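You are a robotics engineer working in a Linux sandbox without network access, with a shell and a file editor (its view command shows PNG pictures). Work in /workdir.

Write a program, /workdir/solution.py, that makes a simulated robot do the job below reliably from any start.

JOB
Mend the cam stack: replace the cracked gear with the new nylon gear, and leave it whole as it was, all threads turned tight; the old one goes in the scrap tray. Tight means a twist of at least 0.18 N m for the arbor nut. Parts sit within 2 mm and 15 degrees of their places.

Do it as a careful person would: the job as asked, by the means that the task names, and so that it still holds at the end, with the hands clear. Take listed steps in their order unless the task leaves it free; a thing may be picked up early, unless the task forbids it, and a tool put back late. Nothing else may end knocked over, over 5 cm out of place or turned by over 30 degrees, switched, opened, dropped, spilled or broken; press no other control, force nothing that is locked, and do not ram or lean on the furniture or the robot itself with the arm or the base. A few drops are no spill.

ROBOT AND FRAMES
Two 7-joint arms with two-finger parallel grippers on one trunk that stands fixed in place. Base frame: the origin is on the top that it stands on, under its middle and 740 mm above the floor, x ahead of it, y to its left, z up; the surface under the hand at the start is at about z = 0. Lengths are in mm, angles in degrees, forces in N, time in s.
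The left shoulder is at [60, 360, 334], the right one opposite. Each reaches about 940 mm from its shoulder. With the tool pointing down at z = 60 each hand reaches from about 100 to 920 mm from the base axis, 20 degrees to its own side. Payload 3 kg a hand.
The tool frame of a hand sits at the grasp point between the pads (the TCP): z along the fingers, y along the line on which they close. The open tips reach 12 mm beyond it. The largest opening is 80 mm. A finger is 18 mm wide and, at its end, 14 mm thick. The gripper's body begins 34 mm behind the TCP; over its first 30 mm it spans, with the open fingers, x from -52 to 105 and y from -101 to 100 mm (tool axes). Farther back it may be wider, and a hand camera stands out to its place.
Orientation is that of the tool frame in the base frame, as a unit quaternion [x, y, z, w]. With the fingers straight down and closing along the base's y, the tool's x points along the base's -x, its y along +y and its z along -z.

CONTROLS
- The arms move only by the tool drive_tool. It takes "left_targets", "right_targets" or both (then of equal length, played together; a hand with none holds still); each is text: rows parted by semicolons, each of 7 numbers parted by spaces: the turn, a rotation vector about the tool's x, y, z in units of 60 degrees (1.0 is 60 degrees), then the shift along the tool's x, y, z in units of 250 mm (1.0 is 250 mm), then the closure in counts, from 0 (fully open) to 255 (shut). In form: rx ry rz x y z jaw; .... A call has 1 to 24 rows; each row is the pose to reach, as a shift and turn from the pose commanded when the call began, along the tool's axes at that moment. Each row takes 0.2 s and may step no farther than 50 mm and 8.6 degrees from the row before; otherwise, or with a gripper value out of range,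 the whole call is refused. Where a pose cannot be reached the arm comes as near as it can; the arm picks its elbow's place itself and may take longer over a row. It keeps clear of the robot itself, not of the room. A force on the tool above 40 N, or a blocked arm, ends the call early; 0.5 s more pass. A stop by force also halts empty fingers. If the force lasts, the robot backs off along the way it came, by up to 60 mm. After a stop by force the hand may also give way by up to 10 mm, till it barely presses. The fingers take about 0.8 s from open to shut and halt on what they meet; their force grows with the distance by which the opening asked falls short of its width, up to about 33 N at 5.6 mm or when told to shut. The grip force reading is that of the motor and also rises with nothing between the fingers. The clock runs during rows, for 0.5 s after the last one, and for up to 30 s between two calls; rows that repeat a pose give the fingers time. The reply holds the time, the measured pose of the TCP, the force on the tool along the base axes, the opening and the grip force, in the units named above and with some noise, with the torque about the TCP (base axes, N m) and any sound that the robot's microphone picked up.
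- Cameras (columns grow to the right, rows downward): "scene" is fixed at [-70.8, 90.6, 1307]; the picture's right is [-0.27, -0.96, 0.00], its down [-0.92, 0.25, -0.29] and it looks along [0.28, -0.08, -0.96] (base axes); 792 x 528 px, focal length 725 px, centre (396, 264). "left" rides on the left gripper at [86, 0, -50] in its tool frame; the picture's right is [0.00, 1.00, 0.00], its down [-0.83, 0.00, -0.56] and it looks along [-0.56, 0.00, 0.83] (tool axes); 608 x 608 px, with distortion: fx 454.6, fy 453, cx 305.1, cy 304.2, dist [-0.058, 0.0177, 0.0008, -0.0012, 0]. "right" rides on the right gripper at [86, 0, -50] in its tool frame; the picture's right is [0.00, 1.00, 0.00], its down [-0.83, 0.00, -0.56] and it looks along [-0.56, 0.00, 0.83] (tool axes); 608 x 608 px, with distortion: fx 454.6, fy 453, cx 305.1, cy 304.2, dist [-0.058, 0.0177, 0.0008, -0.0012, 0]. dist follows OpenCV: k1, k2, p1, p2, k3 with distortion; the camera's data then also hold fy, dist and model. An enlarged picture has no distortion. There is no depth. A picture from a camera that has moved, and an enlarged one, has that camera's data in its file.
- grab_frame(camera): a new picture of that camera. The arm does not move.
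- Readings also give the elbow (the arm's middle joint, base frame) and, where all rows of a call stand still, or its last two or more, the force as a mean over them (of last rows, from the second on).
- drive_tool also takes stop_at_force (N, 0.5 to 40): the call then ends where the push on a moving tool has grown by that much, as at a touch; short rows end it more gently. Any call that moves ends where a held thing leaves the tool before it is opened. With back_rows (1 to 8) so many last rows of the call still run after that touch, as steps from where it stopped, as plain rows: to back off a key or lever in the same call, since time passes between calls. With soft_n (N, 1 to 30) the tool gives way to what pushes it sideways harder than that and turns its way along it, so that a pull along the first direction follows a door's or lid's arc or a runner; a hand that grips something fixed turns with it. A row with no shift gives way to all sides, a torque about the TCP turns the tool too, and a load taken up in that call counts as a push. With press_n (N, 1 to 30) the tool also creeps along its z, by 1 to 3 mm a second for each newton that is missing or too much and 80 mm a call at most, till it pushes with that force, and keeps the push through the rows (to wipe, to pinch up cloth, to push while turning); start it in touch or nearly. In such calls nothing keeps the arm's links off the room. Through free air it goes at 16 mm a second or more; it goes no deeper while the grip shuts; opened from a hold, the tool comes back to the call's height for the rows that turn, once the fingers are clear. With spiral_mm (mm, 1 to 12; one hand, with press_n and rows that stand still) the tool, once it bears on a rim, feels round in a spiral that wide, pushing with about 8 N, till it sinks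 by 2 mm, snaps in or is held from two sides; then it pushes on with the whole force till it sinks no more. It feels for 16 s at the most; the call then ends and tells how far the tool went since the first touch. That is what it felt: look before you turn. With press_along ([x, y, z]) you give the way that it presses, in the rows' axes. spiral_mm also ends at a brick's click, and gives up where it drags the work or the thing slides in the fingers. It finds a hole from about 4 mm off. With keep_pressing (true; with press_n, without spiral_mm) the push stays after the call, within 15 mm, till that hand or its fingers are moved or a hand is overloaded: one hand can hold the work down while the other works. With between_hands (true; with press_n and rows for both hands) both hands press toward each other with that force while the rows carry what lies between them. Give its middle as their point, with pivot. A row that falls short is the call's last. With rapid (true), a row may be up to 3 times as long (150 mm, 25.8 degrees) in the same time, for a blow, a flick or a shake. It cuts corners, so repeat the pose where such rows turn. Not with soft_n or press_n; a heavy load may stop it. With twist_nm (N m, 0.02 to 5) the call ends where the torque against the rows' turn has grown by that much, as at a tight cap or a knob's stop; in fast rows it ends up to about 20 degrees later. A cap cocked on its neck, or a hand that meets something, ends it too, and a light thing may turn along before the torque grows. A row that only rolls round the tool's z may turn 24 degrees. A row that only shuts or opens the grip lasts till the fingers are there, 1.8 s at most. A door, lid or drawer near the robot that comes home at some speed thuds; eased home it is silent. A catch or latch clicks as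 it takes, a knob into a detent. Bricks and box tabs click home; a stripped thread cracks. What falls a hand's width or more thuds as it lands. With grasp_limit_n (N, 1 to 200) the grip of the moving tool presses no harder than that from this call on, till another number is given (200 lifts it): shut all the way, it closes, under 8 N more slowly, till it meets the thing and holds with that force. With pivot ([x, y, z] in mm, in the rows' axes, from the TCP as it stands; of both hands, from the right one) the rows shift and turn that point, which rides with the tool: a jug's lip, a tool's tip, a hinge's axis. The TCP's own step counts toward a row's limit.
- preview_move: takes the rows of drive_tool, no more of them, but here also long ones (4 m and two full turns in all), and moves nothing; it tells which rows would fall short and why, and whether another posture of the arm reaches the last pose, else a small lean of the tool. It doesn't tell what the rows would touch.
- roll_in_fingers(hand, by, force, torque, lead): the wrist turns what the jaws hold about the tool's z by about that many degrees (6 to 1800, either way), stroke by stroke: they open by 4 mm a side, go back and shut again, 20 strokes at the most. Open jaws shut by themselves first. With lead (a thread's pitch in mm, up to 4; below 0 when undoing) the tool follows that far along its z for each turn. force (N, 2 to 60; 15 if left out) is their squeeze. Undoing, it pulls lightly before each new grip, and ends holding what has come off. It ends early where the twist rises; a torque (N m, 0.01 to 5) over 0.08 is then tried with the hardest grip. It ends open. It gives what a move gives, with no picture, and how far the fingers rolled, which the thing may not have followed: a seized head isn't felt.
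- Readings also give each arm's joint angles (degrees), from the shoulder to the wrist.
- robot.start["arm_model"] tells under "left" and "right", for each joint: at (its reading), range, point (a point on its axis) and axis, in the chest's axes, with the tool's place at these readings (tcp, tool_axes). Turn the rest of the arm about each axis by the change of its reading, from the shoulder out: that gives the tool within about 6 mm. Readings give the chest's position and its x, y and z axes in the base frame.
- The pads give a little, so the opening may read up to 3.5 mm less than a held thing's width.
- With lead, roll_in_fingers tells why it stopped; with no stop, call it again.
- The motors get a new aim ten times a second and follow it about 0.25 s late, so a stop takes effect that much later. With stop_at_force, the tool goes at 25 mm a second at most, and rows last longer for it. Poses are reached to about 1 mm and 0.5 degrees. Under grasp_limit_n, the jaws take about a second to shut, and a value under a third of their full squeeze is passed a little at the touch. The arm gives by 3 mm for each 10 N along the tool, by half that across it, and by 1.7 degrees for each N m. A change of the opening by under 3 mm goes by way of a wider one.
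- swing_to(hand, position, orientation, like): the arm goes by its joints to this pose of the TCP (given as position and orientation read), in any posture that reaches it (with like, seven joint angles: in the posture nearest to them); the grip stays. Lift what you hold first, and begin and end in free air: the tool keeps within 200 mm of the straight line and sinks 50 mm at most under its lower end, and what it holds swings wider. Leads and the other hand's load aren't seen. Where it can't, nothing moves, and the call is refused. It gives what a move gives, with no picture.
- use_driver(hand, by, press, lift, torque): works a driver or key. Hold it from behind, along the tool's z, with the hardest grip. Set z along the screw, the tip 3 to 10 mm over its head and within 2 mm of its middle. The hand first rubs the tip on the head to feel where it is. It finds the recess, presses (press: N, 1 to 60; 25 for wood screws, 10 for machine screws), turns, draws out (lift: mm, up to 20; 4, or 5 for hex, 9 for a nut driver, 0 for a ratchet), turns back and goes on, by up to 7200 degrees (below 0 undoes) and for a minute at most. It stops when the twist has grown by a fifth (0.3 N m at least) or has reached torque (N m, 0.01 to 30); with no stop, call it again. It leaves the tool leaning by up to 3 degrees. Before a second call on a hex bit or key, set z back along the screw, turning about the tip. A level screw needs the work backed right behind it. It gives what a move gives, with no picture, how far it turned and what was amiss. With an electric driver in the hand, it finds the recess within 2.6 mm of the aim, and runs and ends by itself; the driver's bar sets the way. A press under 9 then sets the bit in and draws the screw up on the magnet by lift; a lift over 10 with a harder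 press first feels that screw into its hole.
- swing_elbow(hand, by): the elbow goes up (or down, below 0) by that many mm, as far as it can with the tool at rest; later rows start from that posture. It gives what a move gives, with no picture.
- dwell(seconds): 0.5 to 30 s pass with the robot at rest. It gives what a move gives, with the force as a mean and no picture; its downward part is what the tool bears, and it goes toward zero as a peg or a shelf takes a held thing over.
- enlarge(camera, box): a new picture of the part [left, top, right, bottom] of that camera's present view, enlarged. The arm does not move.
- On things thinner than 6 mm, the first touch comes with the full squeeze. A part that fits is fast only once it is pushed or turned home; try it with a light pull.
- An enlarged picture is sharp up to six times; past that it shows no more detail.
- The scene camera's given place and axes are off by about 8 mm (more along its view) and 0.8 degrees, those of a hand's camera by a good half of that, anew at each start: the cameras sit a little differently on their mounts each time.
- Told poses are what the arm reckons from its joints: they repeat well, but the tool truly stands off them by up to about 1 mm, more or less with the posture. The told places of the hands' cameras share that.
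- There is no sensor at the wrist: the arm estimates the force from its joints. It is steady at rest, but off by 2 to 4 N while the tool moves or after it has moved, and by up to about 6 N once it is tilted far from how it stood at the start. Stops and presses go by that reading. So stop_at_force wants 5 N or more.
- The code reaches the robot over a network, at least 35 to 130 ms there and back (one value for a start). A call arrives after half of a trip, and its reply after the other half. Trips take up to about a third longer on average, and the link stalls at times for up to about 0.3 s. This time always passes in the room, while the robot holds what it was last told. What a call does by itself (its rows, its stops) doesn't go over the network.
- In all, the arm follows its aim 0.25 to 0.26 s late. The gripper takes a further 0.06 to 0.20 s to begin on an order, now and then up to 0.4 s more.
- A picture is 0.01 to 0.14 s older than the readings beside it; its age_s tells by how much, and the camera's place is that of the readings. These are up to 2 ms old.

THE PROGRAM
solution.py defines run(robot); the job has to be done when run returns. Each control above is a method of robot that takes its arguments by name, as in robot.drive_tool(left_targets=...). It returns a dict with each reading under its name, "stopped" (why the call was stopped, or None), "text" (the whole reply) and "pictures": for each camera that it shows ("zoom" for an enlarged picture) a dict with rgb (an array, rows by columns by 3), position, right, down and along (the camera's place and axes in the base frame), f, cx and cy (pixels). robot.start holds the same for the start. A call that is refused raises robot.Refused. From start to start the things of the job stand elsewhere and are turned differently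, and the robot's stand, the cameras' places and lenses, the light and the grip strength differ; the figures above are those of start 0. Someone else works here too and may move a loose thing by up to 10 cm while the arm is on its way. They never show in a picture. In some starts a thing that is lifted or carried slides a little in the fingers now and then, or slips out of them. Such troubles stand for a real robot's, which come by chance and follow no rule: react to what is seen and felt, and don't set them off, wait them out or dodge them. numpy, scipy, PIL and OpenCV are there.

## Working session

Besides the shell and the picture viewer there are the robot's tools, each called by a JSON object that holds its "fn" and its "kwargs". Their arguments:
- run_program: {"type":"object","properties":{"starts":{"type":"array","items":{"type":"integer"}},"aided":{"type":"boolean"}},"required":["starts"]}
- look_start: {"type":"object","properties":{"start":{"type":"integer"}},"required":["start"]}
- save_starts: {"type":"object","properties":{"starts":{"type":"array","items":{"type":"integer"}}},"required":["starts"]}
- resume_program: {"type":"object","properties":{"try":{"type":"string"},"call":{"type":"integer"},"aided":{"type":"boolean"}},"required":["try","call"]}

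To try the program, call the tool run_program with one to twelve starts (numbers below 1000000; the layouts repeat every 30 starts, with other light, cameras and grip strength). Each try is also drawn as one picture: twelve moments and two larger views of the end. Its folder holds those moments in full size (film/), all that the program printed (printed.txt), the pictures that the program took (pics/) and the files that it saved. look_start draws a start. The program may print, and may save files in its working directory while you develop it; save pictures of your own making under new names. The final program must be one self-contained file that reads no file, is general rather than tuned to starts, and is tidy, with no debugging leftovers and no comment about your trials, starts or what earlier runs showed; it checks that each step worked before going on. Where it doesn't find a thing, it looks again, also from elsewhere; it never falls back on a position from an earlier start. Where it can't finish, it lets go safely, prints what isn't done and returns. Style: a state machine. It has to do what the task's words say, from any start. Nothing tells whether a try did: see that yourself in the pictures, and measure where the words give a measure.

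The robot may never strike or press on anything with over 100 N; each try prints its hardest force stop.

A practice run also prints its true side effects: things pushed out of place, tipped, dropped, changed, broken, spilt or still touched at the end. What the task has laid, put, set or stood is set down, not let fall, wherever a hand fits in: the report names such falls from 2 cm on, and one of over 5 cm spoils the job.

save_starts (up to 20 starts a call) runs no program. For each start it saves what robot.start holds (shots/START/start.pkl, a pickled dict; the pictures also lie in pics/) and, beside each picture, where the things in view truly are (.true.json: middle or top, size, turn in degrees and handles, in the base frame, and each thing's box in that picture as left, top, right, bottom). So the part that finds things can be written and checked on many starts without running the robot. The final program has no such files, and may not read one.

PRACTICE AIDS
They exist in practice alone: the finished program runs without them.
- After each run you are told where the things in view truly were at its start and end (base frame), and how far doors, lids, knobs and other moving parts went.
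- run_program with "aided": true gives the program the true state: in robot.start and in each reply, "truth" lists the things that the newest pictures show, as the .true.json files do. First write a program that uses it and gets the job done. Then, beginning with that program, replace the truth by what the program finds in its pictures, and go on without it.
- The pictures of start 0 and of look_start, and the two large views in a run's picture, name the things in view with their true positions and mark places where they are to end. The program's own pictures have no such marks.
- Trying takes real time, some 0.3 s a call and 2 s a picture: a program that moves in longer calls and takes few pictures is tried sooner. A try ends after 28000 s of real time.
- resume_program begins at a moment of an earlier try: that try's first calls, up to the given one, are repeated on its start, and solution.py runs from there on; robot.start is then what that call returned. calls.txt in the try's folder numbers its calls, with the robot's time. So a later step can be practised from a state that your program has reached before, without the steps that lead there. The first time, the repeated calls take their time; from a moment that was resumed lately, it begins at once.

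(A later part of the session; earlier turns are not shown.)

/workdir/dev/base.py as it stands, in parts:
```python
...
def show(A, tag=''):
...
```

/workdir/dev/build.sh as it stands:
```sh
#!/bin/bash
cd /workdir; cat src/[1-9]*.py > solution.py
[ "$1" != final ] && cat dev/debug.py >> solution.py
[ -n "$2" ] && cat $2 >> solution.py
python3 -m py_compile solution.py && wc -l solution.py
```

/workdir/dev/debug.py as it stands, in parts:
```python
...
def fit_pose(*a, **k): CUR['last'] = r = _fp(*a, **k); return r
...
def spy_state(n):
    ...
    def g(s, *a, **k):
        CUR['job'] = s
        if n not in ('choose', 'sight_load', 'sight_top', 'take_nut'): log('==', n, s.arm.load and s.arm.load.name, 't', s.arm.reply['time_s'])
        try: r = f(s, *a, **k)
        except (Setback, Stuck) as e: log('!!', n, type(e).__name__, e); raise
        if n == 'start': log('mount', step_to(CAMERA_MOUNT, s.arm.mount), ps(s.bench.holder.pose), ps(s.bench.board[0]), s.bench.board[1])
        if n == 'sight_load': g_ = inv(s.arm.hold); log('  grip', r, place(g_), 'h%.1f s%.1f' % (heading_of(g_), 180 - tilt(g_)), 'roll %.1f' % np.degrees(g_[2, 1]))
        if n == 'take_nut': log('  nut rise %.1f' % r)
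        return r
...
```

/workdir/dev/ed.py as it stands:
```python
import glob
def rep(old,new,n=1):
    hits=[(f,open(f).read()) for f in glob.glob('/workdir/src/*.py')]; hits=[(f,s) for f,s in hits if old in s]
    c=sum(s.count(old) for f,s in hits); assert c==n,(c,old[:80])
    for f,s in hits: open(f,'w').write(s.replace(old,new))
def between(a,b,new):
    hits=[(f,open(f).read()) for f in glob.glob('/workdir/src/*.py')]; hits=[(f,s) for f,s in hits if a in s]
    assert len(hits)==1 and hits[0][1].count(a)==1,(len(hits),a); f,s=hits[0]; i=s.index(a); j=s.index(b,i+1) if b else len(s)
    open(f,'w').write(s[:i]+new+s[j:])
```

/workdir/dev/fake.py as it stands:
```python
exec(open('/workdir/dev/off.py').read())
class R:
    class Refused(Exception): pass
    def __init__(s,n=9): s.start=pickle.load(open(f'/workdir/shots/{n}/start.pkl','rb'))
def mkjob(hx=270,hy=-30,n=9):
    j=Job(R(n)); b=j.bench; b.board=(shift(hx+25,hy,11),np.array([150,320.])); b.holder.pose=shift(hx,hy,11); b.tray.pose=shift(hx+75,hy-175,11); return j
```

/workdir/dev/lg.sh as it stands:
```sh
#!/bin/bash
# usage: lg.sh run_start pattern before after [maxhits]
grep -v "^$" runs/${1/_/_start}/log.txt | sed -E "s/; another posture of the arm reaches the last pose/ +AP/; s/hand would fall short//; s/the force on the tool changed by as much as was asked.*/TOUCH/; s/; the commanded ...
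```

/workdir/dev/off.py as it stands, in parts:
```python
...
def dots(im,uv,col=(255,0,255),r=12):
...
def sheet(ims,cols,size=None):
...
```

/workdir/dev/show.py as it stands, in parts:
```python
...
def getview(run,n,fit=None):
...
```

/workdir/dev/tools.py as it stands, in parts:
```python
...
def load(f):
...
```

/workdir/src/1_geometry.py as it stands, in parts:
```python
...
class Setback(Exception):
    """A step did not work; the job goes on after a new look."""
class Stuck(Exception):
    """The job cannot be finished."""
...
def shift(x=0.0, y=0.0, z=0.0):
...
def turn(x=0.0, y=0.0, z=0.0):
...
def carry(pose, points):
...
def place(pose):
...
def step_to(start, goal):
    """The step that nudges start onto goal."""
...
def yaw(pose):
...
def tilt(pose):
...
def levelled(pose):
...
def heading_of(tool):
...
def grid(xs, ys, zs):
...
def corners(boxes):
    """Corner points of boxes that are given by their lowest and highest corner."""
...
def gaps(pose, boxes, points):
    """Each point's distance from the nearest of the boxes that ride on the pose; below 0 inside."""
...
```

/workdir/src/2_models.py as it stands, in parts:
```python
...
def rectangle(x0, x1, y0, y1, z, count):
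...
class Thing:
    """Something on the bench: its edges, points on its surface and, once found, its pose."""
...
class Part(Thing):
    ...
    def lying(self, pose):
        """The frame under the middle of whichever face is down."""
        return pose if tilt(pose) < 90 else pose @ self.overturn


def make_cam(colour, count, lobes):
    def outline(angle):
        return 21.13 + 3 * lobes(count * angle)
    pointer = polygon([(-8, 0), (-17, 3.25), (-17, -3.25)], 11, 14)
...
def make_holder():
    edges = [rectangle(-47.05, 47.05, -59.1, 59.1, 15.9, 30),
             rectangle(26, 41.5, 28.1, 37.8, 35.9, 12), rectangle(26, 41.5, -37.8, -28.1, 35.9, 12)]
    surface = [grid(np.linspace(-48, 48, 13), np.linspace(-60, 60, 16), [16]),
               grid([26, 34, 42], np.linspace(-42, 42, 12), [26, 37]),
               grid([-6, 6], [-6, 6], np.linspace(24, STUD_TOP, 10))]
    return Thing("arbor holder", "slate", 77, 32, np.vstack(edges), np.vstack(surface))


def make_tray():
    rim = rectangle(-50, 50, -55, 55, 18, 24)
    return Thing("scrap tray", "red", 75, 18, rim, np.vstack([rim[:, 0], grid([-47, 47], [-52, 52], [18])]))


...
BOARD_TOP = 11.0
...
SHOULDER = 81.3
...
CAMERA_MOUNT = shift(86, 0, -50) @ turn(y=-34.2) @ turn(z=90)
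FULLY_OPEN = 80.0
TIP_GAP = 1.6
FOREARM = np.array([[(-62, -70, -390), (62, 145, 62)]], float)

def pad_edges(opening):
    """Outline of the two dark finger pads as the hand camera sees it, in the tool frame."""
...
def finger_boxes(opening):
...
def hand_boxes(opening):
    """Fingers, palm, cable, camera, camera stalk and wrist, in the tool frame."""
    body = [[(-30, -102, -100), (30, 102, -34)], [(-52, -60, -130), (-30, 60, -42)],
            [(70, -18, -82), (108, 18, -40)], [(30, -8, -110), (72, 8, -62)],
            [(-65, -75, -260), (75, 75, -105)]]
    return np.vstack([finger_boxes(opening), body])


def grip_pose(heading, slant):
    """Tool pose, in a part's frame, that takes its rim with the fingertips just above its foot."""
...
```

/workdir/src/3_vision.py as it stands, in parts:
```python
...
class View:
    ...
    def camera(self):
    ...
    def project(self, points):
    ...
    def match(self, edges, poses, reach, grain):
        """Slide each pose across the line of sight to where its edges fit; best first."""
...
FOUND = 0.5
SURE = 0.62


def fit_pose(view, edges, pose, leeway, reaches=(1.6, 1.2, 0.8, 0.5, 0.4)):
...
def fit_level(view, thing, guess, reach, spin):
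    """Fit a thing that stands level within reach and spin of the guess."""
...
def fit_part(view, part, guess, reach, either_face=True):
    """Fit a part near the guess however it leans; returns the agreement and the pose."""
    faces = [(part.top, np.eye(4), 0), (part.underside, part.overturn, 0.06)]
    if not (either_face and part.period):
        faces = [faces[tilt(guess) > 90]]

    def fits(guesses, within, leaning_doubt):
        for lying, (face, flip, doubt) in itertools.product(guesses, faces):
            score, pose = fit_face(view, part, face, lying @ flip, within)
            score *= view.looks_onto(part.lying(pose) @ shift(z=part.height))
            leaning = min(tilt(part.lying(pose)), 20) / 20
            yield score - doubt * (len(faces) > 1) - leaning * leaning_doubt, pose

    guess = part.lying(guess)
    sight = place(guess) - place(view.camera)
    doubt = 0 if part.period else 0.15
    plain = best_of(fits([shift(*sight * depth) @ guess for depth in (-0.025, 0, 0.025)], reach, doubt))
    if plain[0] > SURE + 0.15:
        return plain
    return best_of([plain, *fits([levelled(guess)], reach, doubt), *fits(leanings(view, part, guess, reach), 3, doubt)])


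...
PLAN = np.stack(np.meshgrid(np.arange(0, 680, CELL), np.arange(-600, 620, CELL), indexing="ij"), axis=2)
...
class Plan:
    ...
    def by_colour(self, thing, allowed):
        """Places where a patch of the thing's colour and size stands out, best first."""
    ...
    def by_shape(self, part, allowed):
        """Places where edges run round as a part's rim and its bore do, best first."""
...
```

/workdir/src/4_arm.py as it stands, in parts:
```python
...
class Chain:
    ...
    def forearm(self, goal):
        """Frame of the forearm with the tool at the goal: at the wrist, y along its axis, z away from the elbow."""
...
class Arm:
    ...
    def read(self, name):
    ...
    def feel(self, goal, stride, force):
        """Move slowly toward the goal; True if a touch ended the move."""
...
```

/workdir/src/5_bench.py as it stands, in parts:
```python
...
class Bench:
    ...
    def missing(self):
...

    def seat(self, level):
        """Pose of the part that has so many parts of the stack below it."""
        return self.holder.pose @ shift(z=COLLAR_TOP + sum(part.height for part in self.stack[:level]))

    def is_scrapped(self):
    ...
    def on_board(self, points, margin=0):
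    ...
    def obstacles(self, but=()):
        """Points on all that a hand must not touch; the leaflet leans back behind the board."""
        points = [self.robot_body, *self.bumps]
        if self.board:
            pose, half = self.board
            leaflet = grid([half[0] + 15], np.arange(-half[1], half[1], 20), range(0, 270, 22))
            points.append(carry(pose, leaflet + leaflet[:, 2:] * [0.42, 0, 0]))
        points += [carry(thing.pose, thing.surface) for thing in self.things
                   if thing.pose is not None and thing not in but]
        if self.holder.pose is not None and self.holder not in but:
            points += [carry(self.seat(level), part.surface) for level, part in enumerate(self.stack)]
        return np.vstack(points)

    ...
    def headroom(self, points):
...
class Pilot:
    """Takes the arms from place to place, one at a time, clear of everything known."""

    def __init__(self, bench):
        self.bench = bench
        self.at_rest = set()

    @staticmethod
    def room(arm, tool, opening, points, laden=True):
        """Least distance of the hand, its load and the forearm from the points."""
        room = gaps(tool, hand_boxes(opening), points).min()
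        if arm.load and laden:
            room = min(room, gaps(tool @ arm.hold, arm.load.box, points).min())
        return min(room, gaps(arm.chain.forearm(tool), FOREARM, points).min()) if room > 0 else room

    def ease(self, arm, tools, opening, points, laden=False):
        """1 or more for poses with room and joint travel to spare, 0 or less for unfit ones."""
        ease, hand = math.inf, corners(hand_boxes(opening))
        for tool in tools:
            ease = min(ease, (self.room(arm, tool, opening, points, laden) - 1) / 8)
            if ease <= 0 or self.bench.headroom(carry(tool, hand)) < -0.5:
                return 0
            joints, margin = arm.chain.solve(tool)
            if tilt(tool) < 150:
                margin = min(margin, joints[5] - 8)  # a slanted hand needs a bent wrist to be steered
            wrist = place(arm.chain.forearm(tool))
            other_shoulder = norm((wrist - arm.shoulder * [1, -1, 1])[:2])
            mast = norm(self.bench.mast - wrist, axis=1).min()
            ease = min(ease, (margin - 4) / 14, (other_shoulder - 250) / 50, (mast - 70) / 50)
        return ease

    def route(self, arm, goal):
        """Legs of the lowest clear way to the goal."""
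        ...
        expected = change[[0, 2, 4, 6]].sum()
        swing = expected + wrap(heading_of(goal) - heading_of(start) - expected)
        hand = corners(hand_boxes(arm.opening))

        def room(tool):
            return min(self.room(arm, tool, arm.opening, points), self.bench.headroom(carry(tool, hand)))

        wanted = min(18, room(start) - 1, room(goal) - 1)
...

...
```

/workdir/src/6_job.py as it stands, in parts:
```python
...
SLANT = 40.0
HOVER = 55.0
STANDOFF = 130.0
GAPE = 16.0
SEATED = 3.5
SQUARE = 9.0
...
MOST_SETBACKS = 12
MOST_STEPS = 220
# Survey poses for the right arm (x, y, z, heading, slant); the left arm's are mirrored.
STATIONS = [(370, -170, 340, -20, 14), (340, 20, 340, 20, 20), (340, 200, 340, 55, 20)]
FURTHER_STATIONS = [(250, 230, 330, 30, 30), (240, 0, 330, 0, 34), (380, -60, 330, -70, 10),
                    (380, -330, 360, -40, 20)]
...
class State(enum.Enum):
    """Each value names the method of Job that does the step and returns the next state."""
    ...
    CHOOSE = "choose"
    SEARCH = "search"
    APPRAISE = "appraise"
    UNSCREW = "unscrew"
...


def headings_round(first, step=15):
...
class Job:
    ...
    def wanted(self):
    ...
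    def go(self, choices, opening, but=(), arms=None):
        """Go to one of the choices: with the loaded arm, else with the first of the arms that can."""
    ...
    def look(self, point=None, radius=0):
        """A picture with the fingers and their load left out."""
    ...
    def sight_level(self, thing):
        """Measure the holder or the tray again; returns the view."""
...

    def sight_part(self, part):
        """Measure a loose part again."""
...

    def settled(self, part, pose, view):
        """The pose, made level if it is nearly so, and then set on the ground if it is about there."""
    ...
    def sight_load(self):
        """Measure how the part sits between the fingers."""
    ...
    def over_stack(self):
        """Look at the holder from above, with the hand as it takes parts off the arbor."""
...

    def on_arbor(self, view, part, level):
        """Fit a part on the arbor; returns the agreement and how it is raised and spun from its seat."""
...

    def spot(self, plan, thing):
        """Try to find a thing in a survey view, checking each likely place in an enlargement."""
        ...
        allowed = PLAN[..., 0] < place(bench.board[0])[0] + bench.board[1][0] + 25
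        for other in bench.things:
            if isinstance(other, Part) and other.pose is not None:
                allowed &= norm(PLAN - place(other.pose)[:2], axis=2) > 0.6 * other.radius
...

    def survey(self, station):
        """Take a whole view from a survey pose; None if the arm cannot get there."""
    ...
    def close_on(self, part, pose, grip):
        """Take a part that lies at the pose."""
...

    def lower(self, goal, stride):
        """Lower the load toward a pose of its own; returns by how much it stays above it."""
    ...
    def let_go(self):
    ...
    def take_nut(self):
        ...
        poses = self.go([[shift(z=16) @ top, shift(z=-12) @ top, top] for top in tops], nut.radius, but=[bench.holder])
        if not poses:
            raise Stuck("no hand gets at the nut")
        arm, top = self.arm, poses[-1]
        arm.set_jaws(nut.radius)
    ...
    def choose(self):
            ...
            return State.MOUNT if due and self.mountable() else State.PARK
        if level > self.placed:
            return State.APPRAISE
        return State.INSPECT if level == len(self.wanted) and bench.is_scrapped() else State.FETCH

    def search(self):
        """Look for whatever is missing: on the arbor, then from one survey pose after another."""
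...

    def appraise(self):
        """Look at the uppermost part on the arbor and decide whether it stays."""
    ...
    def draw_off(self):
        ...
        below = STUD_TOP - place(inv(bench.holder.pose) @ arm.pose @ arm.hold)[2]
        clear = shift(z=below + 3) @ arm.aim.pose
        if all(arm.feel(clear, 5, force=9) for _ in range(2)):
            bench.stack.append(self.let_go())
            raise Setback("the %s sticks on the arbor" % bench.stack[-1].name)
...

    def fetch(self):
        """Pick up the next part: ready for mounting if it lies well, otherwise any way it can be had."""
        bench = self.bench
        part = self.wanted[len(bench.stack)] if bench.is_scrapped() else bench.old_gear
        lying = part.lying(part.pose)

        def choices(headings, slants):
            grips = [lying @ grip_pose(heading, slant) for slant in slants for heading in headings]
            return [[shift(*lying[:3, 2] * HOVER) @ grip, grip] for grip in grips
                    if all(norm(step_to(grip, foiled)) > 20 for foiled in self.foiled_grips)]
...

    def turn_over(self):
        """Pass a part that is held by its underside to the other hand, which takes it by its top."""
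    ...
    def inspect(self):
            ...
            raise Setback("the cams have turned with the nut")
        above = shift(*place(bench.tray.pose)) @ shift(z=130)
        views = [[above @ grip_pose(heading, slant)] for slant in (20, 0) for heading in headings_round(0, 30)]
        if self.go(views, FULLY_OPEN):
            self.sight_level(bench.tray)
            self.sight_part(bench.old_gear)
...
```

```bash
cd /workdir; cat > /tmp/e1.py <<'E'
exec(open('/workdir/dev/ed.py').read())
# 1. robot body only against hand and load
rep('''        points = [self.robot_body, *self.bumps]
''','''        points = [self.mast[:1], *self.bumps]
''')
rep('''        points = [self.mast[:1], *self.bumps]
''','''        points = [np.empty((0, 3)), *self.bumps]
''')
rep('''"""Points on all that a hand must not touch; the leaflet leans back behind the board."""''',
    '''"""Points on all that an arm must not touch; the leaflet leans back behind the board."""''')
between('''    @staticmethod
    def room(''','''    def ease(''','''    def room(self, arm, tool, opening, points, laden=True):
        """Least distance of the hand, its load and the forearm from the points, and of the hand from the robot."""
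        around = np.vstack([points, self.bench.robot_body])
        room = gaps(tool, hand_boxes(opening), around).min()
        if arm.load and laden:
            room = min(room, gaps(tool @ arm.hold, arm.load.box, around).min())
        return gaps(arm.chain.forearm(tool), FOREARM, points).min(initial=room) if room > 0 else room

''')
rep('''        hand = corners(hand_boxes(arm.opening))

        def room(tool):
            return min(self.room(arm, tool, arm.opening, points), self.bench.headroom(carry(tool, hand)))
''','''        opening = arm.load.width if arm.load else arm.opening
        hand = corners(hand_boxes(opening))

        def room(tool):
            return min(self.room(arm, tool, opening, points), self.bench.headroom(carry(tool, hand)))
''')
# 5. swept fingers
rep('''FULLY_OPEN = 80.0
''','''FULLY_OPEN = 80.0
GAPE = 16.0
''')
rep('''STANDOFF = 130.0
GAPE = 16.0
''','''STANDOFF = 130.0
''')
rep('''    """Fingers, palm, cable, camera, camera stalk and wrist, in the tool frame."""''',
    '''    """Fingers and the way that they close, palm, cable, camera, its stalk and wrist, in the tool frame."""''')
rep('''    return np.vstack([finger_boxes(opening), body])''','''    return np.vstack([finger_boxes(opening), finger_boxes(opening - GAPE)[:2], body])''')
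rep('''    return Thing("scrap tray", "red", 75, 18, rim, np.vstack([rim[:, 0], grid([-47, 47], [-52, 52], [18])]))''',
'''    surface = [rim[:, 0], rectangle(-46, 46, -51, 51, 18, 12)[:, 0], grid([-47, 47], [-52, 52], [18])]
    return Thing("scrap tray", "red", 75, 18, rim, np.vstack(surface))''')
rep('''np.linspace(-60, 60, 16), [16]),''','''np.linspace(-60, 60, 16), [14]),''')
# 4. strays
rep('''    def seat(self, level):''','''    def loose(self):
        return [thing for thing in self.things if isinstance(thing, Part) and thing.pose is not None]

    def lies_on(self, part, thing):
        middle = carry(inv(thing.pose), part.middle(part.pose))
        return np.all(abs(middle[:2]) < thing.surface[:, :2].max(axis=0) + part.radius - 3)

    def strays(self):
        """Loose parts that lie on the holder or in the tray and do not belong there."""
        return [part for part in self.loose() if not (part is self.old_gear and self.is_scrapped())
                and (self.lies_on(part, self.holder) or self.lies_on(part, self.tray))]

    def seat(self, level):''')
rep('''    def lies_on(self, part, thing):
        middle = carry(inv(thing.pose), part.middle(part.pose))
        return np.all(abs(middle[:2]) < thing.surface[:, :2].max(axis=0) + part.radius - 3)

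''','')
rep('''(self.lies_on(part, self.holder) or self.lies_on(part, self.tray))''','''(part.lies_on(self.holder) or part.lies_on(self.tray))''')
rep('''        return pose if tilt(pose) < 90 else pose @ self.overturn
''','''        return pose if tilt(pose) < 90 else pose @ self.overturn

    def lies_on(self, thing):
        middle = carry(inv(thing.pose), self.middle(self.pose))
        return np.all(abs(middle[:2]) < thing.surface[:, :2].max(axis=0) + self.radius - 3)
''')
# 2. recognise
rep('''SURE = 0.62
''','''SURE = 0.62
CERTAIN = 0.72
''')
rep('''    if plain[0] > SURE + 0.15:''','''    if plain[0] > CERTAIN + 0.05:''')
between('''    def sight_part(self, part):''','''    def settled(''','''    def identify(self, part, guess, reach):
        """Look for a loose part near the guess; None unless it fits there, and better than the others do."""
        bench, view = self.bench, self.look(part.middle(guess), part.radius + reach + 3)
        score, pose = fit_part(view, part, guess, reach)
        rivals = [cam for cam in bench.cams if cam is not part and part in bench.cams and score < CERTAIN]
        if score < FOUND or any(fit_part(view, rival, pose, 4)[0] > score for rival in rivals):
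            return None
        pose = self.settled(part, pose, view)
        middles = [other.middle(other.pose) for other in bench.loose() if other is not part]
        return pose if all(norm(middle - part.middle(pose)) > 9 for middle in middles) else None

    def sight_part(self, part):
        """Measure a loose part again."""
        part.pose = self.identify(part, part.pose, 12)
        if part.pose is None:
            raise Setback("the %s is not where it was" % part.name)

''')
between('''        for other in bench.things:
            if isinstance(other, Part) and other.pose is not None:''','''    def survey(''','''        for other in bench.loose():
            allowed &= norm(PLAN - place(other.pose)[:2], axis=2) > 0.6 * other.radius
        places = plan.by_colour(thing, allowed)[:3]
        if isinstance(thing, Part):
            places[1:1] = plan.by_shape(thing, allowed)[:2]
        for x, y in places:
            guess = shift(x, y, BOARD_TOP)
            if isinstance(thing, Part):
                thing.pose = self.identify(thing, thing.on_edge(guess, plan.view.camera) if on_edge else guess, 14)
            else:
                rough = fit_level(plan.view, thing, guess, 70, 180)[1]
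                score, pose = fit_level(self.look(thing.middle(rough), thing.radius + 8), thing, rough, 8, 4)
                thing.pose = levelled(pose) if score > FOUND else None
            if thing.pose is not None:
                return

''')
rep('''    def spot(self, plan, thing):''','''    def spot(self, plan, thing, on_edge=False):''')
rep('''    def lies_on(self, thing):''','''    def on_edge(self, spot, viewer):
        """The pose in which it stands on its rim at the spot and faces the viewer."""
        x, y, _ = place(viewer) - place(spot)
        facing = turn(z=math.degrees(math.atan2(y, x))) @ turn(y=89)
        return shift(*place(spot)) @ shift(z=self.radius - 4) @ facing @ shift(z=-self.height / 2)

    def lies_on(self, thing):''')
rep('''    def on_arbor(self, view, part, level):''','''    def over(self, thing):
        """Bring an empty hand's camera close above a thing; None if no hand gets there."""
        above = shift(*place(thing.pose)) @ shift(z=130)
        return self.go([[above @ grip_pose(heading, slant)]
                        for slant in (20, 0) for heading in headings_round(0, 30)], FULLY_OPEN)

    def on_arbor(self, view, part, level):''')
rep('''        above = shift(*place(bench.tray.pose)) @ shift(z=130)
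        views = [[above @ grip_pose(heading, slant)] for slant in (20, 0) for heading in headings_round(0, 30)]
        if self.go(views, FULLY_OPEN):
''','''        if self.over(bench.tray):
''')
between('''    def search(self):''','''    def appraise(''','''    def clear_away(self):
        """Pick up a part that has fallen onto the holder or into the tray, if a hand gets at it yet."""
        return State.CHOOSE if any(self.pick_up(part) for part in self.bench.strays()) else State.PROCEED

    def proceed(self):
        """With empty hands, take the stack further down or further up."""
        level = len(self.bench.stack)
        if level > self.placed:
            return State.APPRAISE
        return State.INSPECT if level == len(self.wanted) and self.bench.is_scrapped() else State.FETCH

    def search(self):
        """Look for whatever is missing: on the arbor, then from one survey pose after another."""
        bench = self.bench
        parts = [thing for thing in bench.missing() if isinstance(thing, Part) and not self.arm.load]
        for part in parts if bench.holder.pose is not None and bench.nut not in bench.stack else []:
            view = self.over_stack()
            score, perched = fit_part(view, part, bench.holder.pose @ shift(z=SHOULDER + 5), 20)
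            if self.on_arbor(view, part, len(bench.stack))[0] > SURE:
                bench.stack.append(part)
            elif score > CERTAIN and carry(inv(bench.holder.pose), part.middle(perched))[2] > SHOULDER + 2:
                part.pose = perched
        for on_edge, station in itertools.product((False, True, False), STATIONS + FURTHER_STATIONS):
            plan = self.survey(station) if bench.missing() else None
            for thing in bench.missing() if plan else []:
                self.spot(plan, thing, on_edge)
        if bench.missing():
            raise Stuck("the %s is nowhere to be seen" % bench.missing()[0].name)
        for part in parts:
            if part.pose is not None and self.over(part):
                self.sight_part(part)
        return State.CHOOSE

''')
rep('''        if level > self.placed:
            return State.APPRAISE
        return State.INSPECT if level == len(self.wanted) and bench.is_scrapped() else State.FETCH
''','''        return State.CLEAR_AWAY if bench.strays() else State.PROCEED
''')
rep('''    SEARCH = "search"
''','''    CLEAR_AWAY = "clear_away"
    PROCEED = "proceed"
    SEARCH = "search"
''')
rep('''            if not poses:
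                return State.PARK
            self.sight_level(tray)''','''            if not poses or any(part.lies_on(tray) for part in self.bench.loose()):
                return State.PARK
            self.sight_level(tray)''')
between('''    def fetch(self):''','''    def turn_over(''','''    def fetch(self):
        """Pick up the part that is due."""
        bench = self.bench
        part = self.wanted[len(bench.stack)] if bench.is_scrapped() else bench.old_gear
        if not self.pick_up(part):
            raise Stuck("no hand gets at the %s" % part.name)
        return State.CHOOSE

''')
rep('''    def lower(self, goal, stride):''','''    def lift(self, height):
        """Raise the load gently; False if it is caught."""
        clear = shift(z=height) @ self.arm.aim.pose
        return not all(self.arm.feel(clear, 5, force=9) for _ in range(2))

    def reach_for(self, part):
        """Go above a loose part, with a grip that suits mounting if it lies well; returns the grip or None."""
        lying = part.lying(part.pose)
        headings = headings_round(heading_of(inv(lying) @ self.arm.pose), 10)

        def choices(headings, slants, rise=0):
            grips = [lying @ shift(z=rise) @ grip_pose(heading, slant) for slant in slants for heading in headings]
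            return [[shift(*lying[:3, 2] * HOVER) @ grip, grip] for grip in grips
                    if all(norm(step_to(grip, foiled)) > 20 for foiled in self.foiled_grips)]

        poses = None
        if part is not self.bench.old_gear and tilt(part.pose) < 10:
            ready = choices([0] if part.period else headings, [SLANT])
            poses = self.go(ready, part.width + GAPE, [part], self.arms[:1])
            if not poses:
                self.awkward_spots.append(place(lying))
        for slants, rise, gape in [([0], 0, GAPE), ([0, 20, 45], 0, 7), ([0, 10, -12, 30, -25, 55], 3, 6)]:
            poses = poses or self.go(choices(headings, slants, rise), part.width + gape, [part])
        return poses and poses[1]

    def pick_up(self, part):
        """Reach for a loose part, look again, and take it unless it has moved; False if no hand gets at it."""
        before, grip = part.pose, self.reach_for(part)
        if grip is None:
            return False
        self.sight_part(part)
        if not part.period:
            part.pose = part.pose @ turn(z=yaw(inv(part.pose) @ before))
        if np.all(abs(step_to(before, part.pose)) < 6):
            self.foiled_grips.append(grip)
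            self.close_on(part, part.pose, part.pose @ inv(before) @ grip)
            if not self.lift(35):
                raise Setback("the %s is caught" % self.let_go().name)
            self.foiled_grips.clear()
            self.sight_load()
        return True

    def lower(self, goal, stride):''')
rep('''        clear = shift(z=below + 3) @ arm.aim.pose
        if all(arm.feel(clear, 5, force=9) for _ in range(2)):
''','''        if not self.lift(below + 3):
''')
E
python3 /tmp/e1.py && dev/build.sh; sed -i "s/if n not in ('choose', /if n not in ('choose', 'proceed', /" dev/debug.py; cat dev/simpark.py
```

```text
1820 solution.py
exec(open('/workdir/dev/fake.py').read())
from multiprocessing import Pool
import re
def one(a):
    n,dx,dy=a
    f=sorted(glob.glob(f'/workdir/runs/01[3-6]_start{n}/log.txt'))
    if not f: return ''
    L=open(f[-1]).read()
    def g(k):
        m=re.search(k+r' 0\.[5-9]\d \((\S+) (\S+) \S+ y(\S+)',L); x,y,a=map(float,m.groups()); return shift(x+dx,y+dy,11)@turn(z=a)
    h=place(g('holder')); j=mkjob(round(h[0]/10)*10,round(h[1]/10)*10,n); b=j.bench; arm=j.arms[0]
    b.tray.pose=g('tray'); b.new_gear.pose=g('nylon gear')
    out='%2d h%s '%(n,np.round(h[:2]))
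    for k in range(5):
        part=b.stack.pop(); arm.load=part; arm.hold=inv(grip_pose(0,SLANT if part.period else 0)); t=time.time()
        ways=j.handy_ways(part,b.free_spots(part))
        ch=j.placings([(s,f+k_) for s,f in ways for k_ in ([0] if part.period else (0,-90,180))])
        c=next(j.pilot.fitting(arm,ch,part.width+8,b.obstacles()),None)
        if c is None: return out+' FAIL'
        part.pose=c[1]@arm.hold; out+='%d:(%d %d y%d e%.1f) '%(len(ways),*place(part.pose)[:2],yaw(part.pose),j.pilot.ease(arm,c,part.width+8,b.obstacles([part]),True)); arm.load=None
    b.stack=[]; b.new_gear.pose=None
    ways=j.handy_ways(b.new_gear,b.free_spots(b.new_gear)); pts=b.obstacles()
    e=[j.pilot.ease(arm,[shift(*s)@grip_pose(f,SLANT)],67,pts) for s,f in ways]
    return out+' gear ways %d easy %d facings %s  %.1fs'%(len(ways),sum(x>1 for x in e),len({f for s,f in ways}),time.time()-t)
if __name__=='__main__':
    for o in Pool(2).map(one,eval(sys.argv[1])): print(o)
```

```bash
cd /workdir; python3 - <<'E'
exec(open('/workdir/dev/ed.py').read())
rep('MOST_STEPS = 220','MOST_STEPS = 300')
E
cat > dev/reachmap.py <<'E'
exec(open('/workdir/dev/fake.py').read())
from multiprocessing import Pool
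hx,hy,lv=map(int,sys.argv[1:4])
def row(x):
    j=mkjob(hx,hy); b=j.bench; b.stack=b.stack[:lv]; part=b.cams[3] if len(sys.argv)<5 else b.nut; out='%4d '%x
    for y in range(hy-360,hy+361,30):
        z=11*b.on_board(np.array([x,y,0.]))
        if abs(x-hx)<48+22 and abs(y-hy)<60+22:
            if abs(x-hx)<30 and abs(y-hy)<61 and math.hypot(x-hx,y-hy)>48: z=27
            else: out+=' H'; continue
        t=abs(np.array([x,y])-place(b.tray.pose)[:2])
        if np.all(t<[74,79]):
            if np.all(t<[22,27]): z=15
            else: out+=' T'; continue
        part.pose=shift(x,y,z)@turn(z=3)@part.overturn; n=[0]; res=['##']
        def go(choices,opening,but=(),arms=None):
            n[0]+=1; pts=b.obstacles(but)
            for arm in j.arms:
                for c in choices:
                    if j.pilot.ease(arm,c,opening,pts)>0: res[0]=(' ' if n[0]==1 else str(n[0]))+('.' if n[0]==1 and arm.side=='right' else arm.side[0]); return c
        j.go=go; j.reach_for(part); out+=res[0]
    return out
if __name__=='__main__':
    for o in Pool(2).map(row,[hx+175-d for d in (-2,5,13,22,35,60,100,140,175,200,250,280,310,350)]): print(o)
E
time python3 dev/reachmap.py 270 20 4;  time python3 dev/reachmap.py 320 120 1 nut
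```

```text
 447 2r2r##########################################2l l
 440  .2r2r2l3r3r3r3r3r2r3r2l3r2r2r2r2r2r2r2r2r2r2r2l l
 432  .2r . . . . . . . . . . . . . . . . . . . . .2l l
 423  .2r . . . . . . . . . . . . . . . . . . . . .2l l
 410  .2r . . T T T T T . . . . . . . . . . . . . .2l l
 385  .2r . . T T T T T . . . . . . . . . . . . . .2l l
 345  l l l l T T .2r T . . .3r . . . . . . . . . . . .
 305 2r l l l T T T T T . H H H H H . . . . . . .2r2l2r
 270 2r##2r l l l l l . .2r H H H2r . . . . . .2r2r3l2l
 245 2r##2r l l l l l . .2r H H H2r . . . . .2r2r2r##2l
 195 3r##2r2r l l l l l . . .## . . . . . .2r2r2r2r##3l
 165 ####2l2r2r l l l l l . . . . . . . . .2r2r3r3r##3l
 135 ########## l l l l l3r###### . . . . .############
  95 ########2l l l l l############ . . .2r2r##########
 497 2r2r##########################################2l l
 490  .2r2r2l3r3r3r3r3r2r3r2r2r2r3r2r2r2r2r2r2r2r2l2l l
 482  .2r . . . . . . . . . . . . . . . . . l l l l2l l
 473  .2r . . . . . . . . . . . . . . . . . l l l l2l l
 460  .2r . . T T T T T . . . . . . . . . . . l l l2l l
 435  .2r . . T T T T T . . . . . . . . . . . l l l2l l
 395  . . . . T T . . T . . . . . . . . . . . . l l l l
 355  . . . . T T T T T . H H H H H . . . . . .2r2r2l l
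 320  l l l . . . . . . . . H H H . . . . . .2r2r2r2l2l
 295  l l l l . . . . . . . H H H . . . . .2r2r2r2r2l2l
 245  l l l l l . . . . . . . . . . . .2r2r2r2r2r2r2l2l
 215 2r l l l l l . . . . . . . . . .2r2r2r2r2r2r2r2l2l
 185 2r l l l l l . . . . . . . . . .3r############3l2l
 145 2r2r l l l l l . . . . . . . .2r2r############3l2l
real	1m23.692s
user	2m22.822s
sys	0m0.095s

real	1m11.530s
user	2m7.926s
sys	0m0.083s
```

```bash
cd /workdir; dev/build.sh debug dev/x_drop.py
```

```text
1840 solution.py
```

{"fn": "run_program", "kwargs": {"starts": [31,32,33,34,35,36,39,42], "aided": true}}

```text
start 31: the program ran to its end; ended at 653 s after 284 calls; force stops 0; side effects: none; picture: runs/024_start31/film.png
truly, at the start (base frame, mm): nylon gear middle [273.0, -148.0, 20.0], turned -54.0 degrees; pattern cam middle [320.0, 70.0, 56.0], turned -90.0 degrees; pattern cam middle [320.0, 70.0, 67.0], turned -90.0 degrees; pattern cam middle [320.0, 70.0, 78.0], turned -90.0 degrees; pattern cam middle [320.0, 70.0, 89.0], turned -90.0 degrees; arbor nut middle [320.0, 70.0, 102.0], turned -90.0 degrees; cracked gear middle [320.0, 70.0, 42.0], turned -90.0 degrees; cams scrap top [395.0, -105.0, 15.0], turned -90.0 degrees; cam stack leaflet middle [619.0, 5.0, 133.0], turned -90.0 degrees; scrap tray middle [395.0, -105.0, 20.0], turned -90.0 degrees; cam stack job board middle [345.0, 70.0, 6.0], turned -90.0 degrees; cam arbor holder middle [320.0, 70.0, 59.0], turned -90.0 degrees
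truly, at the end (base frame, mm): nylon gear middle [273.0, -148.0, 20.0], turned -54.0 degrees; pattern cam middle [286.0, 255.0, 17.0], turned 144.0 degrees; pattern cam middle [371.0, 341.0, 17.0], turned 35.0 degrees; pattern cam middle [449.0, 237.0, 17.0], turned -105.0 degrees; pattern cam middle [423.0, -205.0, 17.0], turned -15.0 degrees; arbor nut middle [423.0, 159.0, 19.0], turned 167.0 degrees; cracked gear middle [395.0, -105.0, 24.0], turned -90.0 degrees; cams scrap top [395.0, -105.0, 15.0], turned -90.0 degrees
TEST DROP red cam [279. 257. 158.]
Setback: the red cam slipped out of the fingers
Setback: the left camera does not show the finger pads
Setback: the left camera does not show the finger pads
Setback: the left camera does not show the finger pads
Setback: the left camera does not show the finger pads
Setback: the left camera does not show the finger pads
Setback: the left camera does not show the finger pads
Setback: the left camera does not show the finger pads
Setback: the left camera does not show the finger pads
Setback: the left camera does not show the finger pads
Setback: the left camera does not show the finger pads
Setback: the left camera does not show the finger pads
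Not done: the nylon gear is not in its place on the arbor; the red cam is not in its place on the arbor; the blue cam is not in its place on the arbor; the green cam is not in its place on the arbor; the black cam is not in its place on the arbor; the arbor nut is not tight on the mended stack.
cpu 79

start 32: the program ran to its end; ended at 1053 s after 483 calls; force stops 0; side effects: none; picture: runs/024_start32/film.png
truly, at the start (base frame, mm): nylon gear middle [202.0, -228.0, 20.0], turned 45.0 degrees; pattern cam middle [320.0, -30.0, 56.0], turned -90.0 degrees; pattern cam middle [320.0, -30.0, 67.0], turned -90.0 degrees; pattern cam middle [320.0, -30.0, 78.0], turned -90.0 degrees; pattern cam middle [320.0, -30.0, 89.0], turned -90.0 degrees; arbor nut middle [320.0, -30.0, 102.0], turned -90.0 degrees; cracked gear middle [320.0, -30.0, 42.0], turned -90.0 degrees; cams scrap top [395.0, -205.0, 15.0], turned -90.0 degrees; cam stack leaflet middle [615.0, -30.0, 133.0], turned -90.0 degrees; cam stack job board middle [345.0, -30.0, 6.0], turned -90.0 degrees; cam arbor holder middle [320.0, -30.0, 59.0], turned -90.0 degrees; scrap tray middle [395.0, -205.0, 20.0], turned -90.0 degrees
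truly, at the end (base frame, mm): nylon gear middle [319.0, -30.0, 42.0], turned -91.0 degrees; pattern cam middle [320.0, -30.0, 56.0], turned -91.0 degrees; pattern cam middle [320.0, -30.0, 67.0], turned -91.0 degrees; pattern cam middle [320.0, -30.0, 78.0], turned -91.0 degrees; pattern cam middle [319.0, -30.0, 89.0], turned -91.0 degrees; arbor nut middle [320.0, -30.0, 102.0], turned -158.0 degrees; cracked gear middle [395.0, -205.0, 24.0], turned -91.0 degrees; cams scrap top [395.0, -205.0, 15.0], turned -90.0 degrees
TEST DROP black cam [450. 142.  90.]
Setback: the black cam slipped out of the fingers
TEST DROP nylon gear [220. -62. 138.]
Setback: the nylon gear slipped out of the fingers
TEST DROP nylon gear [280. -54. 152.]
Setback: the nylon gear slipped out of the fingers
Done: the stack stands on the nylon gear, its nut is tight, and the cracked gear is in the tray.
cpu 103

start 33: the program ran to its end; ended at 1139 s after 497 calls; force stops 0; side effects: cams gear old was dropped, not set down; picture: runs/024_start33/film.png
truly, at the start (base frame, mm): nylon gear middle [171.0, -96.0, 20.0], turned 120.0 degrees; pattern cam middle [270.0, 20.0, 67.0], turned -90.0 degrees; pattern cam middle [270.0, 20.0, 89.0], turned -90.0 degrees; arbor nut middle [270.0, 20.0, 102.0], turned -90.0 degrees; cracked gear middle [270.0, 20.0, 42.0], turned -90.0 degrees; cams scrap top [345.0, -155.0, 15.0], turned -90.0 degrees; cam stack leaflet middle [565.0, 20.0, 133.0], turned -90.0 degrees; scrap tray middle [345.0, -155.0, 20.0], turned -90.0 degrees
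truly, at the end (base frame, mm): nylon gear middle [269.0, 20.0, 42.0], turned -91.0 degrees; pattern cam middle [270.0, 20.0, 56.0], turned -91.0 degrees; pattern cam middle [270.0, 20.0, 67.0], turned -91.0 degrees; pattern cam middle [270.0, 20.0, 78.0], turned -91.0 degrees; pattern cam middle [270.0, 20.0, 89.0], turned -91.0 degrees; arbor nut middle [270.0, 20.0, 102.0], turned 100.0 degrees; cracked gear middle [348.0, -153.0, 24.0], turned -105.0 degrees; cams scrap top [345.0, -155.0, 15.0], turned -90.0 degrees
TEST DROP blue cam [370. 215. 134.]
Setback: the blue cam slipped out of the fingers
TEST DROP cracked gear [ 346. -153.  121.]
Setback: the cracked gear slipped out of the fingers
TEST DROP green cam [226. 111. 153.]
Setback: the green cam slipped out of the fingers
Done: the stack stands on the nylon gear, its nut is tight, and the cracked gear is in the tray.
cpu 98

start 34: the program ran to its end; ended at 416 s after 254 calls; force stops 0; side effects: none; picture: runs/024_start34/film.png
truly, at the start (base frame, mm): nylon gear middle [170.0, -106.0, 20.0], turned -145.0 degrees; pattern cam middle [270.0, 120.0, 56.0], turned -90.0 degrees; pattern cam middle [270.0, 120.0, 67.0], turned -90.0 degrees; pattern cam middle [270.0, 120.0, 78.0], turned -90.0 degrees; pattern cam middle [270.0, 120.0, 89.0], turned -90.0 degrees; arbor nut middle [270.0, 120.0, 102.0], turned -90.0 degrees; cracked gear middle [270.0, 120.0, 42.0], turned -90.0 degrees; cams scrap top [345.0, -55.0, 15.0], turned -90.0 degrees; cam stack leaflet middle [565.0, 120.0, 133.0], turned -90.0 degrees; scrap tray middle [345.0, -55.0, 20.0], turned -90.0 degrees
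truly, at the end (base frame, mm): nylon gear middle [170.0, -106.0, 20.0], turned -145.0 degrees; pattern cam middle [270.0, 120.0, 57.0], turned -90.0 degrees; pattern cam middle [270.0, 120.0, 68.0], turned -90.0 degrees; pattern cam middle [270.0, 120.0, 79.0], turned -90.0 degrees; pattern cam middle [270.0, 120.0, 90.0], turned -90.0 degrees; arbor nut middle [454.0, 166.0, 14.0], turned -100.0 degrees; cracked gear middle [270.0, 120.0, 42.0], turned -90.0 degrees; cams scrap top [345.0, -55.0, 15.0], turned -90.0 degrees
TEST DROP arbor nut [345. 210.  84.]
Setback: the arbor nut slipped out of the fingers
Cannot go on: the arbor nut is nowhere to be seen
Not done: the nylon gear is not in its place on the arbor; the red cam is not in its place on the arbor; the blue cam is not in its place on the arbor; the green cam is not in its place on the arbor; the black cam is not in its place on the arbor; the arbor nut is not tight on the mended stack; the cracked gear is not in the scrap tray.
cpu 61

start 35: the program ran to its end; ended at 1280 s after 594 calls; force stops 0; side effects: none; picture: runs/024_start35/film.png
truly, at the start (base frame, mm): nylon gear middle [129.0, -76.0, 16.0], turned -124.0 degrees; pattern cam middle [270.0, 120.0, 56.0], turned -90.0 degrees; pattern cam middle [270.0, 120.0, 67.0], turned -90.0 degrees; pattern cam middle [270.0, 120.0, 78.0], turned -90.0 degrees; pattern cam middle [270.0, 120.0, 89.0], turned -90.0 degrees; arbor nut middle [270.0, 120.0, 102.0], turned -90.0 degrees; cracked gear middle [270.0, 120.0, 42.0], turned -90.0 degrees; cams scrap top [267.0, -70.0, 15.0], turned 136.0 degrees; cam stack leaflet middle [564.0, 200.0, 133.0], turned -89.0 degrees; scrap tray middle [267.0, -70.0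, 20.0], turned 136.0 degrees
truly, at the end (base frame, mm): nylon gear middle [270.0, 119.0, 42.0], turned -90.0 degrees; pattern cam middle [270.0, 120.0, 56.0], turned -90.0 degrees; pattern cam middle [270.0, 119.0, 67.0], turned -91.0 degrees; pattern cam middle [270.0, 119.0, 78.0], turned -91.0 degrees; pattern cam middle [270.0, 120.0, 89.0], turned -91.0 degrees; arbor nut middle [270.0, 120.0, 102.0], turned 77.0 degrees; cracked gear middle [267.0, -71.0, 24.0], turned 22.0 degrees; cams scrap top [267.0, -70.0, 15.0], turned 136.0 degrees
TEST DROP green cam [ 359. -123.  159.]
Setback: the green cam slipped out of the fingers
TEST DROP red cam [256. 204. 157.]
Setback: the red cam slipped out of the fingers
TEST DROP cracked gear [265. -11. 151.]
Setback: the cracked gear slipped out of the fingers
Setback: the fingers did not get hold of the arbor nut
Setback: the arbor nut is not where it was
Done: the stack stands on the nylon gear, its nut is tight, and the cracked gear is in the tray.
cpu 139

start 36: the program ran to its end; ended at 1091 s after 504 calls; force stops 0; side effects: none; picture: runs/024_start36/film.png
truly, at the start (base frame, mm): nylon gear middle [274.0, -202.0, 20.0], turned -139.0 degrees; pattern cam middle [320.0, 20.0, 56.0], turned -90.0 degrees; pattern cam middle [320.0, 20.0, 67.0], turned -90.0 degrees; pattern cam middle [320.0, 20.0, 78.0], turned -90.0 degrees; pattern cam middle [320.0, 20.0, 89.0], turned -90.0 degrees; arbor nut middle [320.0, 20.0, 102.0], turned -90.0 degrees; cracked gear middle [320.0, 20.0, 42.0], turned -90.0 degrees; cams scrap top [395.0, -155.0, 15.0], turned -90.0 degrees; cam stack leaflet middle [614.0, 29.0, 133.0], turned -90.0 degrees; scrap tray middle [395.0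, -155.0, 20.0], turned -90.0 degrees; cam stack job board middle [345.0, 20.0, 6.0], turned -90.0 degrees; cam arbor holder middle [320.0, 20.0, 59.0], turned -90.0 degrees
truly, at the end (base frame, mm): nylon gear middle [319.0, 20.0, 42.0], turned -90.0 degrees; pattern cam middle [319.0, 20.0, 56.0], turned -90.0 degrees; pattern cam middle [320.0, 20.0, 67.0], turned -90.0 degrees; pattern cam middle [320.0, 20.0, 78.0], turned -90.0 degrees; pattern cam middle [320.0, 20.0, 89.0], turned -91.0 degrees; arbor nut middle [320.0, 20.0, 102.0], turned -164.0 degrees; cracked gear middle [395.0, -155.0, 24.0], turned -90.0 degrees; cams scrap top [395.0, -155.0, 15.0], turned -90.0 degrees
TEST DROP green cam [422. 191.  82.]
Setback: the green cam slipped out of the fingers
TEST DROP nylon gear [301. -69. 152.]
Setback: the nylon gear slipped out of the fingers
TEST DROP black cam [402. 198. 153.]
Setback: the black cam slipped out of the fingers
Done: the stack stands on the nylon gear, its nut is tight, and the cracked gear is in the tray.
cpu 99

start 39: the program ran to its end; ended at 519 s after 202 calls; force stops 0; side effects: cams gear old was dropped, not set down; picture: runs/024_start39/film.png
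truly, at the start (base frame, mm): nylon gear middle [146.0, -244.0, 20.0], turned 84.0 degrees; pattern cam middle [270.0, -30.0, 56.0], turned -90.0 degrees; pattern cam middle [270.0, -30.0, 67.0], turned -90.0 degrees; pattern cam middle [270.0, -30.0, 78.0], turned -90.0 degrees; pattern cam middle [270.0, -30.0, 89.0], turned -90.0 degrees; arbor nut middle [270.0, -30.0, 102.0], turned -90.0 degrees; cracked gear middle [270.0, -30.0, 42.0], turned -90.0 degrees; cams scrap top [299.0, -208.0, 15.0], turned -125.0 degrees; cam stack leaflet middle [565.0, -30.0, 133.0], turned -90.0 degrees; scrap tray middle [299.0, -208.0, 20.0], turned -125.0 degrees; cam stack job board middle [295.0, -30.0, 6.0], turned -90.0 degrees; cam arbor holder middle [270.0, -30.0, 59.0], turned -90.0 degrees
truly, at the end (base frame, mm): nylon gear middle [146.0, -244.0, 20.0], turned 84.0 degrees; pattern cam middle [212.0, 189.0, 17.0], turned 105.0 degrees; pattern cam middle [187.0, 111.0, 17.0], turned 120.0 degrees; pattern cam middle [395.0, 241.0, 17.0], turned -75.0 degrees; pattern cam middle [337.0, 121.0, 17.0], turned -90.0 degrees; arbor nut middle [368.0, 59.0, 19.0], turned 166.0 degrees; cracked gear middle [64.0, -46.0, 9.0], turned -147.0 degrees; cams scrap top [299.0, -208.0, 15.0], turned -125.0 degrees
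TEST DROP black cam [355. 154. 157.]
Setback: the black cam slipped out of the fingers
TEST DROP cracked gear [278. -94. 151.]
Setback: the cracked gear slipped out of the fingers
Cannot go on: no hand gets at the cracked gear
Not done: the nylon gear is not in its place on the arbor; the red cam is not in its place on the arbor; the blue cam is not in its place on the arbor; the green cam is not in its place on the arbor; the black cam is not in its place on the arbor; the arbor nut is not tight on the mended stack; the cracked gear is not in the scrap tray.
cpu 67

start 42: the program ran to its end; ended at 1272 s after 596 calls; force stops 0; side effects: none; picture: runs/024_start42/film.png
truly, at the start (base frame, mm): nylon gear middle [151.0, -103.0, 20.0], turned 91.0 degrees; pattern cam middle [270.0, 70.0, 56.0], turned -90.0 degrees; pattern cam middle [270.0, 70.0, 67.0], turned -90.0 degrees; pattern cam middle [270.0, 70.0, 89.0], turned -90.0 degrees; arbor nut middle [270.0, 70.0, 102.0], turned -90.0 degrees; cracked gear middle [270.0, 70.0, 42.0], turned -90.0 degrees; cams scrap top [345.0, -105.0, 15.0], turned -90.0 degrees; cam stack leaflet middle [565.0, 78.0, 133.0], turned -91.0 degrees; scrap tray middle [345.0, -105.0, 20.0], turned -90.0 degrees; cam stack job board middle [295.0, 70.0, 6.0], turned -90.0 degrees; cam arbor holder middle [270.0, 70.0, 59.0], turned -90.0 degrees
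truly, at the end (base frame, mm): nylon gear middle [269.0, 69.0, 42.0], turned -90.0 degrees; pattern cam middle [269.0, 70.0, 56.0], turned -90.0 degrees; pattern cam middle [269.0, 69.0, 67.0], turned -90.0 degrees; pattern cam middle [269.0, 69.0, 78.0], turned -90.0 degrees; pattern cam middle [269.0, 69.0, 89.0], turned -90.0 degrees; arbor nut middle [269.0, 69.0, 102.0], turned -60.0 degrees; cracked gear middle [345.0, -105.0, 24.0], turned -90.0 degrees; cams scrap top [345.0, -105.0, 15.0], turned -90.0 degrees
TEST DROP red cam [358. 218. 153.]
Setback: the red cam slipped out of the fingers
TEST DROP red cam [175. 131. 131.]
Setback: the red cam slipped out of the fingers
TEST DROP green cam [268.  70. 152.]
Setback: the green cam slipped out of the fingers
Done: the stack stands on the nylon gear, its nut is tight, and the cracked gear is in the tray.
cpu 122
```

```bash
cd /workdir; dev/lg.sh 024_31 'finger pads' 14 4; python3 - <<'E'
__name__='m'
exec(open('/workdir/dev/show.py').read())
V=views('024_start31'); L=[i for i,v in enumerate(V) if v['side']=='left']; print(L)
ims=[]
for n in [0]+L[:2]:
    view=getview('024_start31',n); view.arm.mount=CAMERA_MOUNT
    edges=pad_edges(view.opening)
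    guesses = [shift(*view.camera[:3, 2] * depth) @ view.tool for depth in np.arange(-16, 16, 0.7)]
    rough = view.match(edges, guesses, 16, 0.5)[0]
    score, seen_at = fit_pose(view, edges, rough, (5, 5, 5, 0.2, 0.2, 0.2), (1, 0.7, 0.5, 0.4))
    print(n,view.opening,score,step_to(view.tool,seen_at))
    ims.append(dots(np.clip(view.tone*1.25-55,0,255),view.project(carry(seen_at,edges[:,0]))))
sheet(ims,3)
E
```

```text
 drive r t526.7 S7 [393.1 -105.1 35.1] h-0.2 s39.8 F [-1.3 0.5 0.1] w 51.0 q [87 29 -42 143 -132 16 3]  
 drive r t528.7 S7 [392.9 -104.3 31.7] h-0.1 s40.0 F [-1.5 0.6 1.0] w 51.0 q [87 29 -42 143 -132 17 4] stopped in row 5 (right hand): TOUCH
 drive r t529.9  [392.9 -104.2 31.6] h-0.1 s40.0 F [-1.4 0.6 0.7] w 59.0 q [87 29 -42 143 -132 17 4]  
 drive r t531.4  [392.5 -105.0 87.0] h-0.1 s39.9 F [-1.7 0.8 -0.1] w 59.0 q [97 19 -56 148 -122 15 -13]  
 v38 fit_part cracked gear 0.81 (394.5 -104.1 16.0 y-0.2 t0.3) 0.3s
== fetch None t 531.4
 swing r t533.5 {'by': 200} [392.6 -105.2 86.8] h-0.1 s39.9 F [-1.7 0.7 0.1] w 59.0 q [92 16 -51 149 -121 17 -16]  ['right hand out of reach approached as far as the arm can: row 1']
 drive r t538.1  [440.7 -170.0 369.4] h-89.9 s0.3 F [0.4 1.0 -1.1] w 59.0 q [70 -30 -38 136 -19 69 -48]  
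 swing r t540.2  [439.8 -170.2 369.8] h-89.8 s0.3 F [-0.1 1.2 1.2] w 59.0 q [26 -23 0 137 0 66 -64]  
 drive r t543.4  [399.5 -400.1 500.1] h-110.3 s0.3 F [0.9 2.3 -0.9] w 59.0 q [13 -40 -13 129 -8 90 -67]  
 swing l t544.3 {'by': 200} [399.9 400.2 500.1] h110.0 s0.3 F [1.4 -1.0 0.5] w 80.1 q [10 -40 -11 130 -7 89 -69]  
 drive l t547.4  [440.3 170.0 369.9] h90.2 s0.4 F [1.5 -1.0 -0.3] w 80.1 q [24 -23 3 137 1 66 -64]  
 swing l t548.3  [440.3 170.1 370.3] h90.1 s0.2 F [1.6 -1.0 -0.2] w 80.1 q [26 -23 0 137 0 66 -63]  
 drive l t552.5  [270.7 -149.3 79.4] h-0.1 s0.1 F [2.1 -0.7 0.5] w 67.1 q [50 26 16 126 -14 29 -103]  
!! fetch Setback the left camera does not show the finger pads
== recover None t 552.5
 drive l t553.8  [270.8 -149.2 79.4] h-0.1 s0.1 F [2.0 -0.7 0.4] w 74.9 q [50 26 16 126 -14 29 -103]  
 drive l t557.4 S15 [270.5 -149.4 152.8] h-0.1 s0.2 F [1.2 -0.3 0.5] w 74.9 q [47 17 20 127 -9 37 -106]  
== fetch None t 557.4
[39, 40, 41, 42, 43, 44, 45, 46, 47, 48, 49]
0 80.1 0.9864965326645795 [-0.88 -2.72 -2.5  -0.12  0.05 -0.13]
39 67.1 0.3491101545446059 [ 7.34 -1.96  8.71  0.   -0.   -0.  ]
40 67.1 0.36467636332792397 [ 7.3  -2.02  8.61 -0.05 -0.01 -0.02]
```

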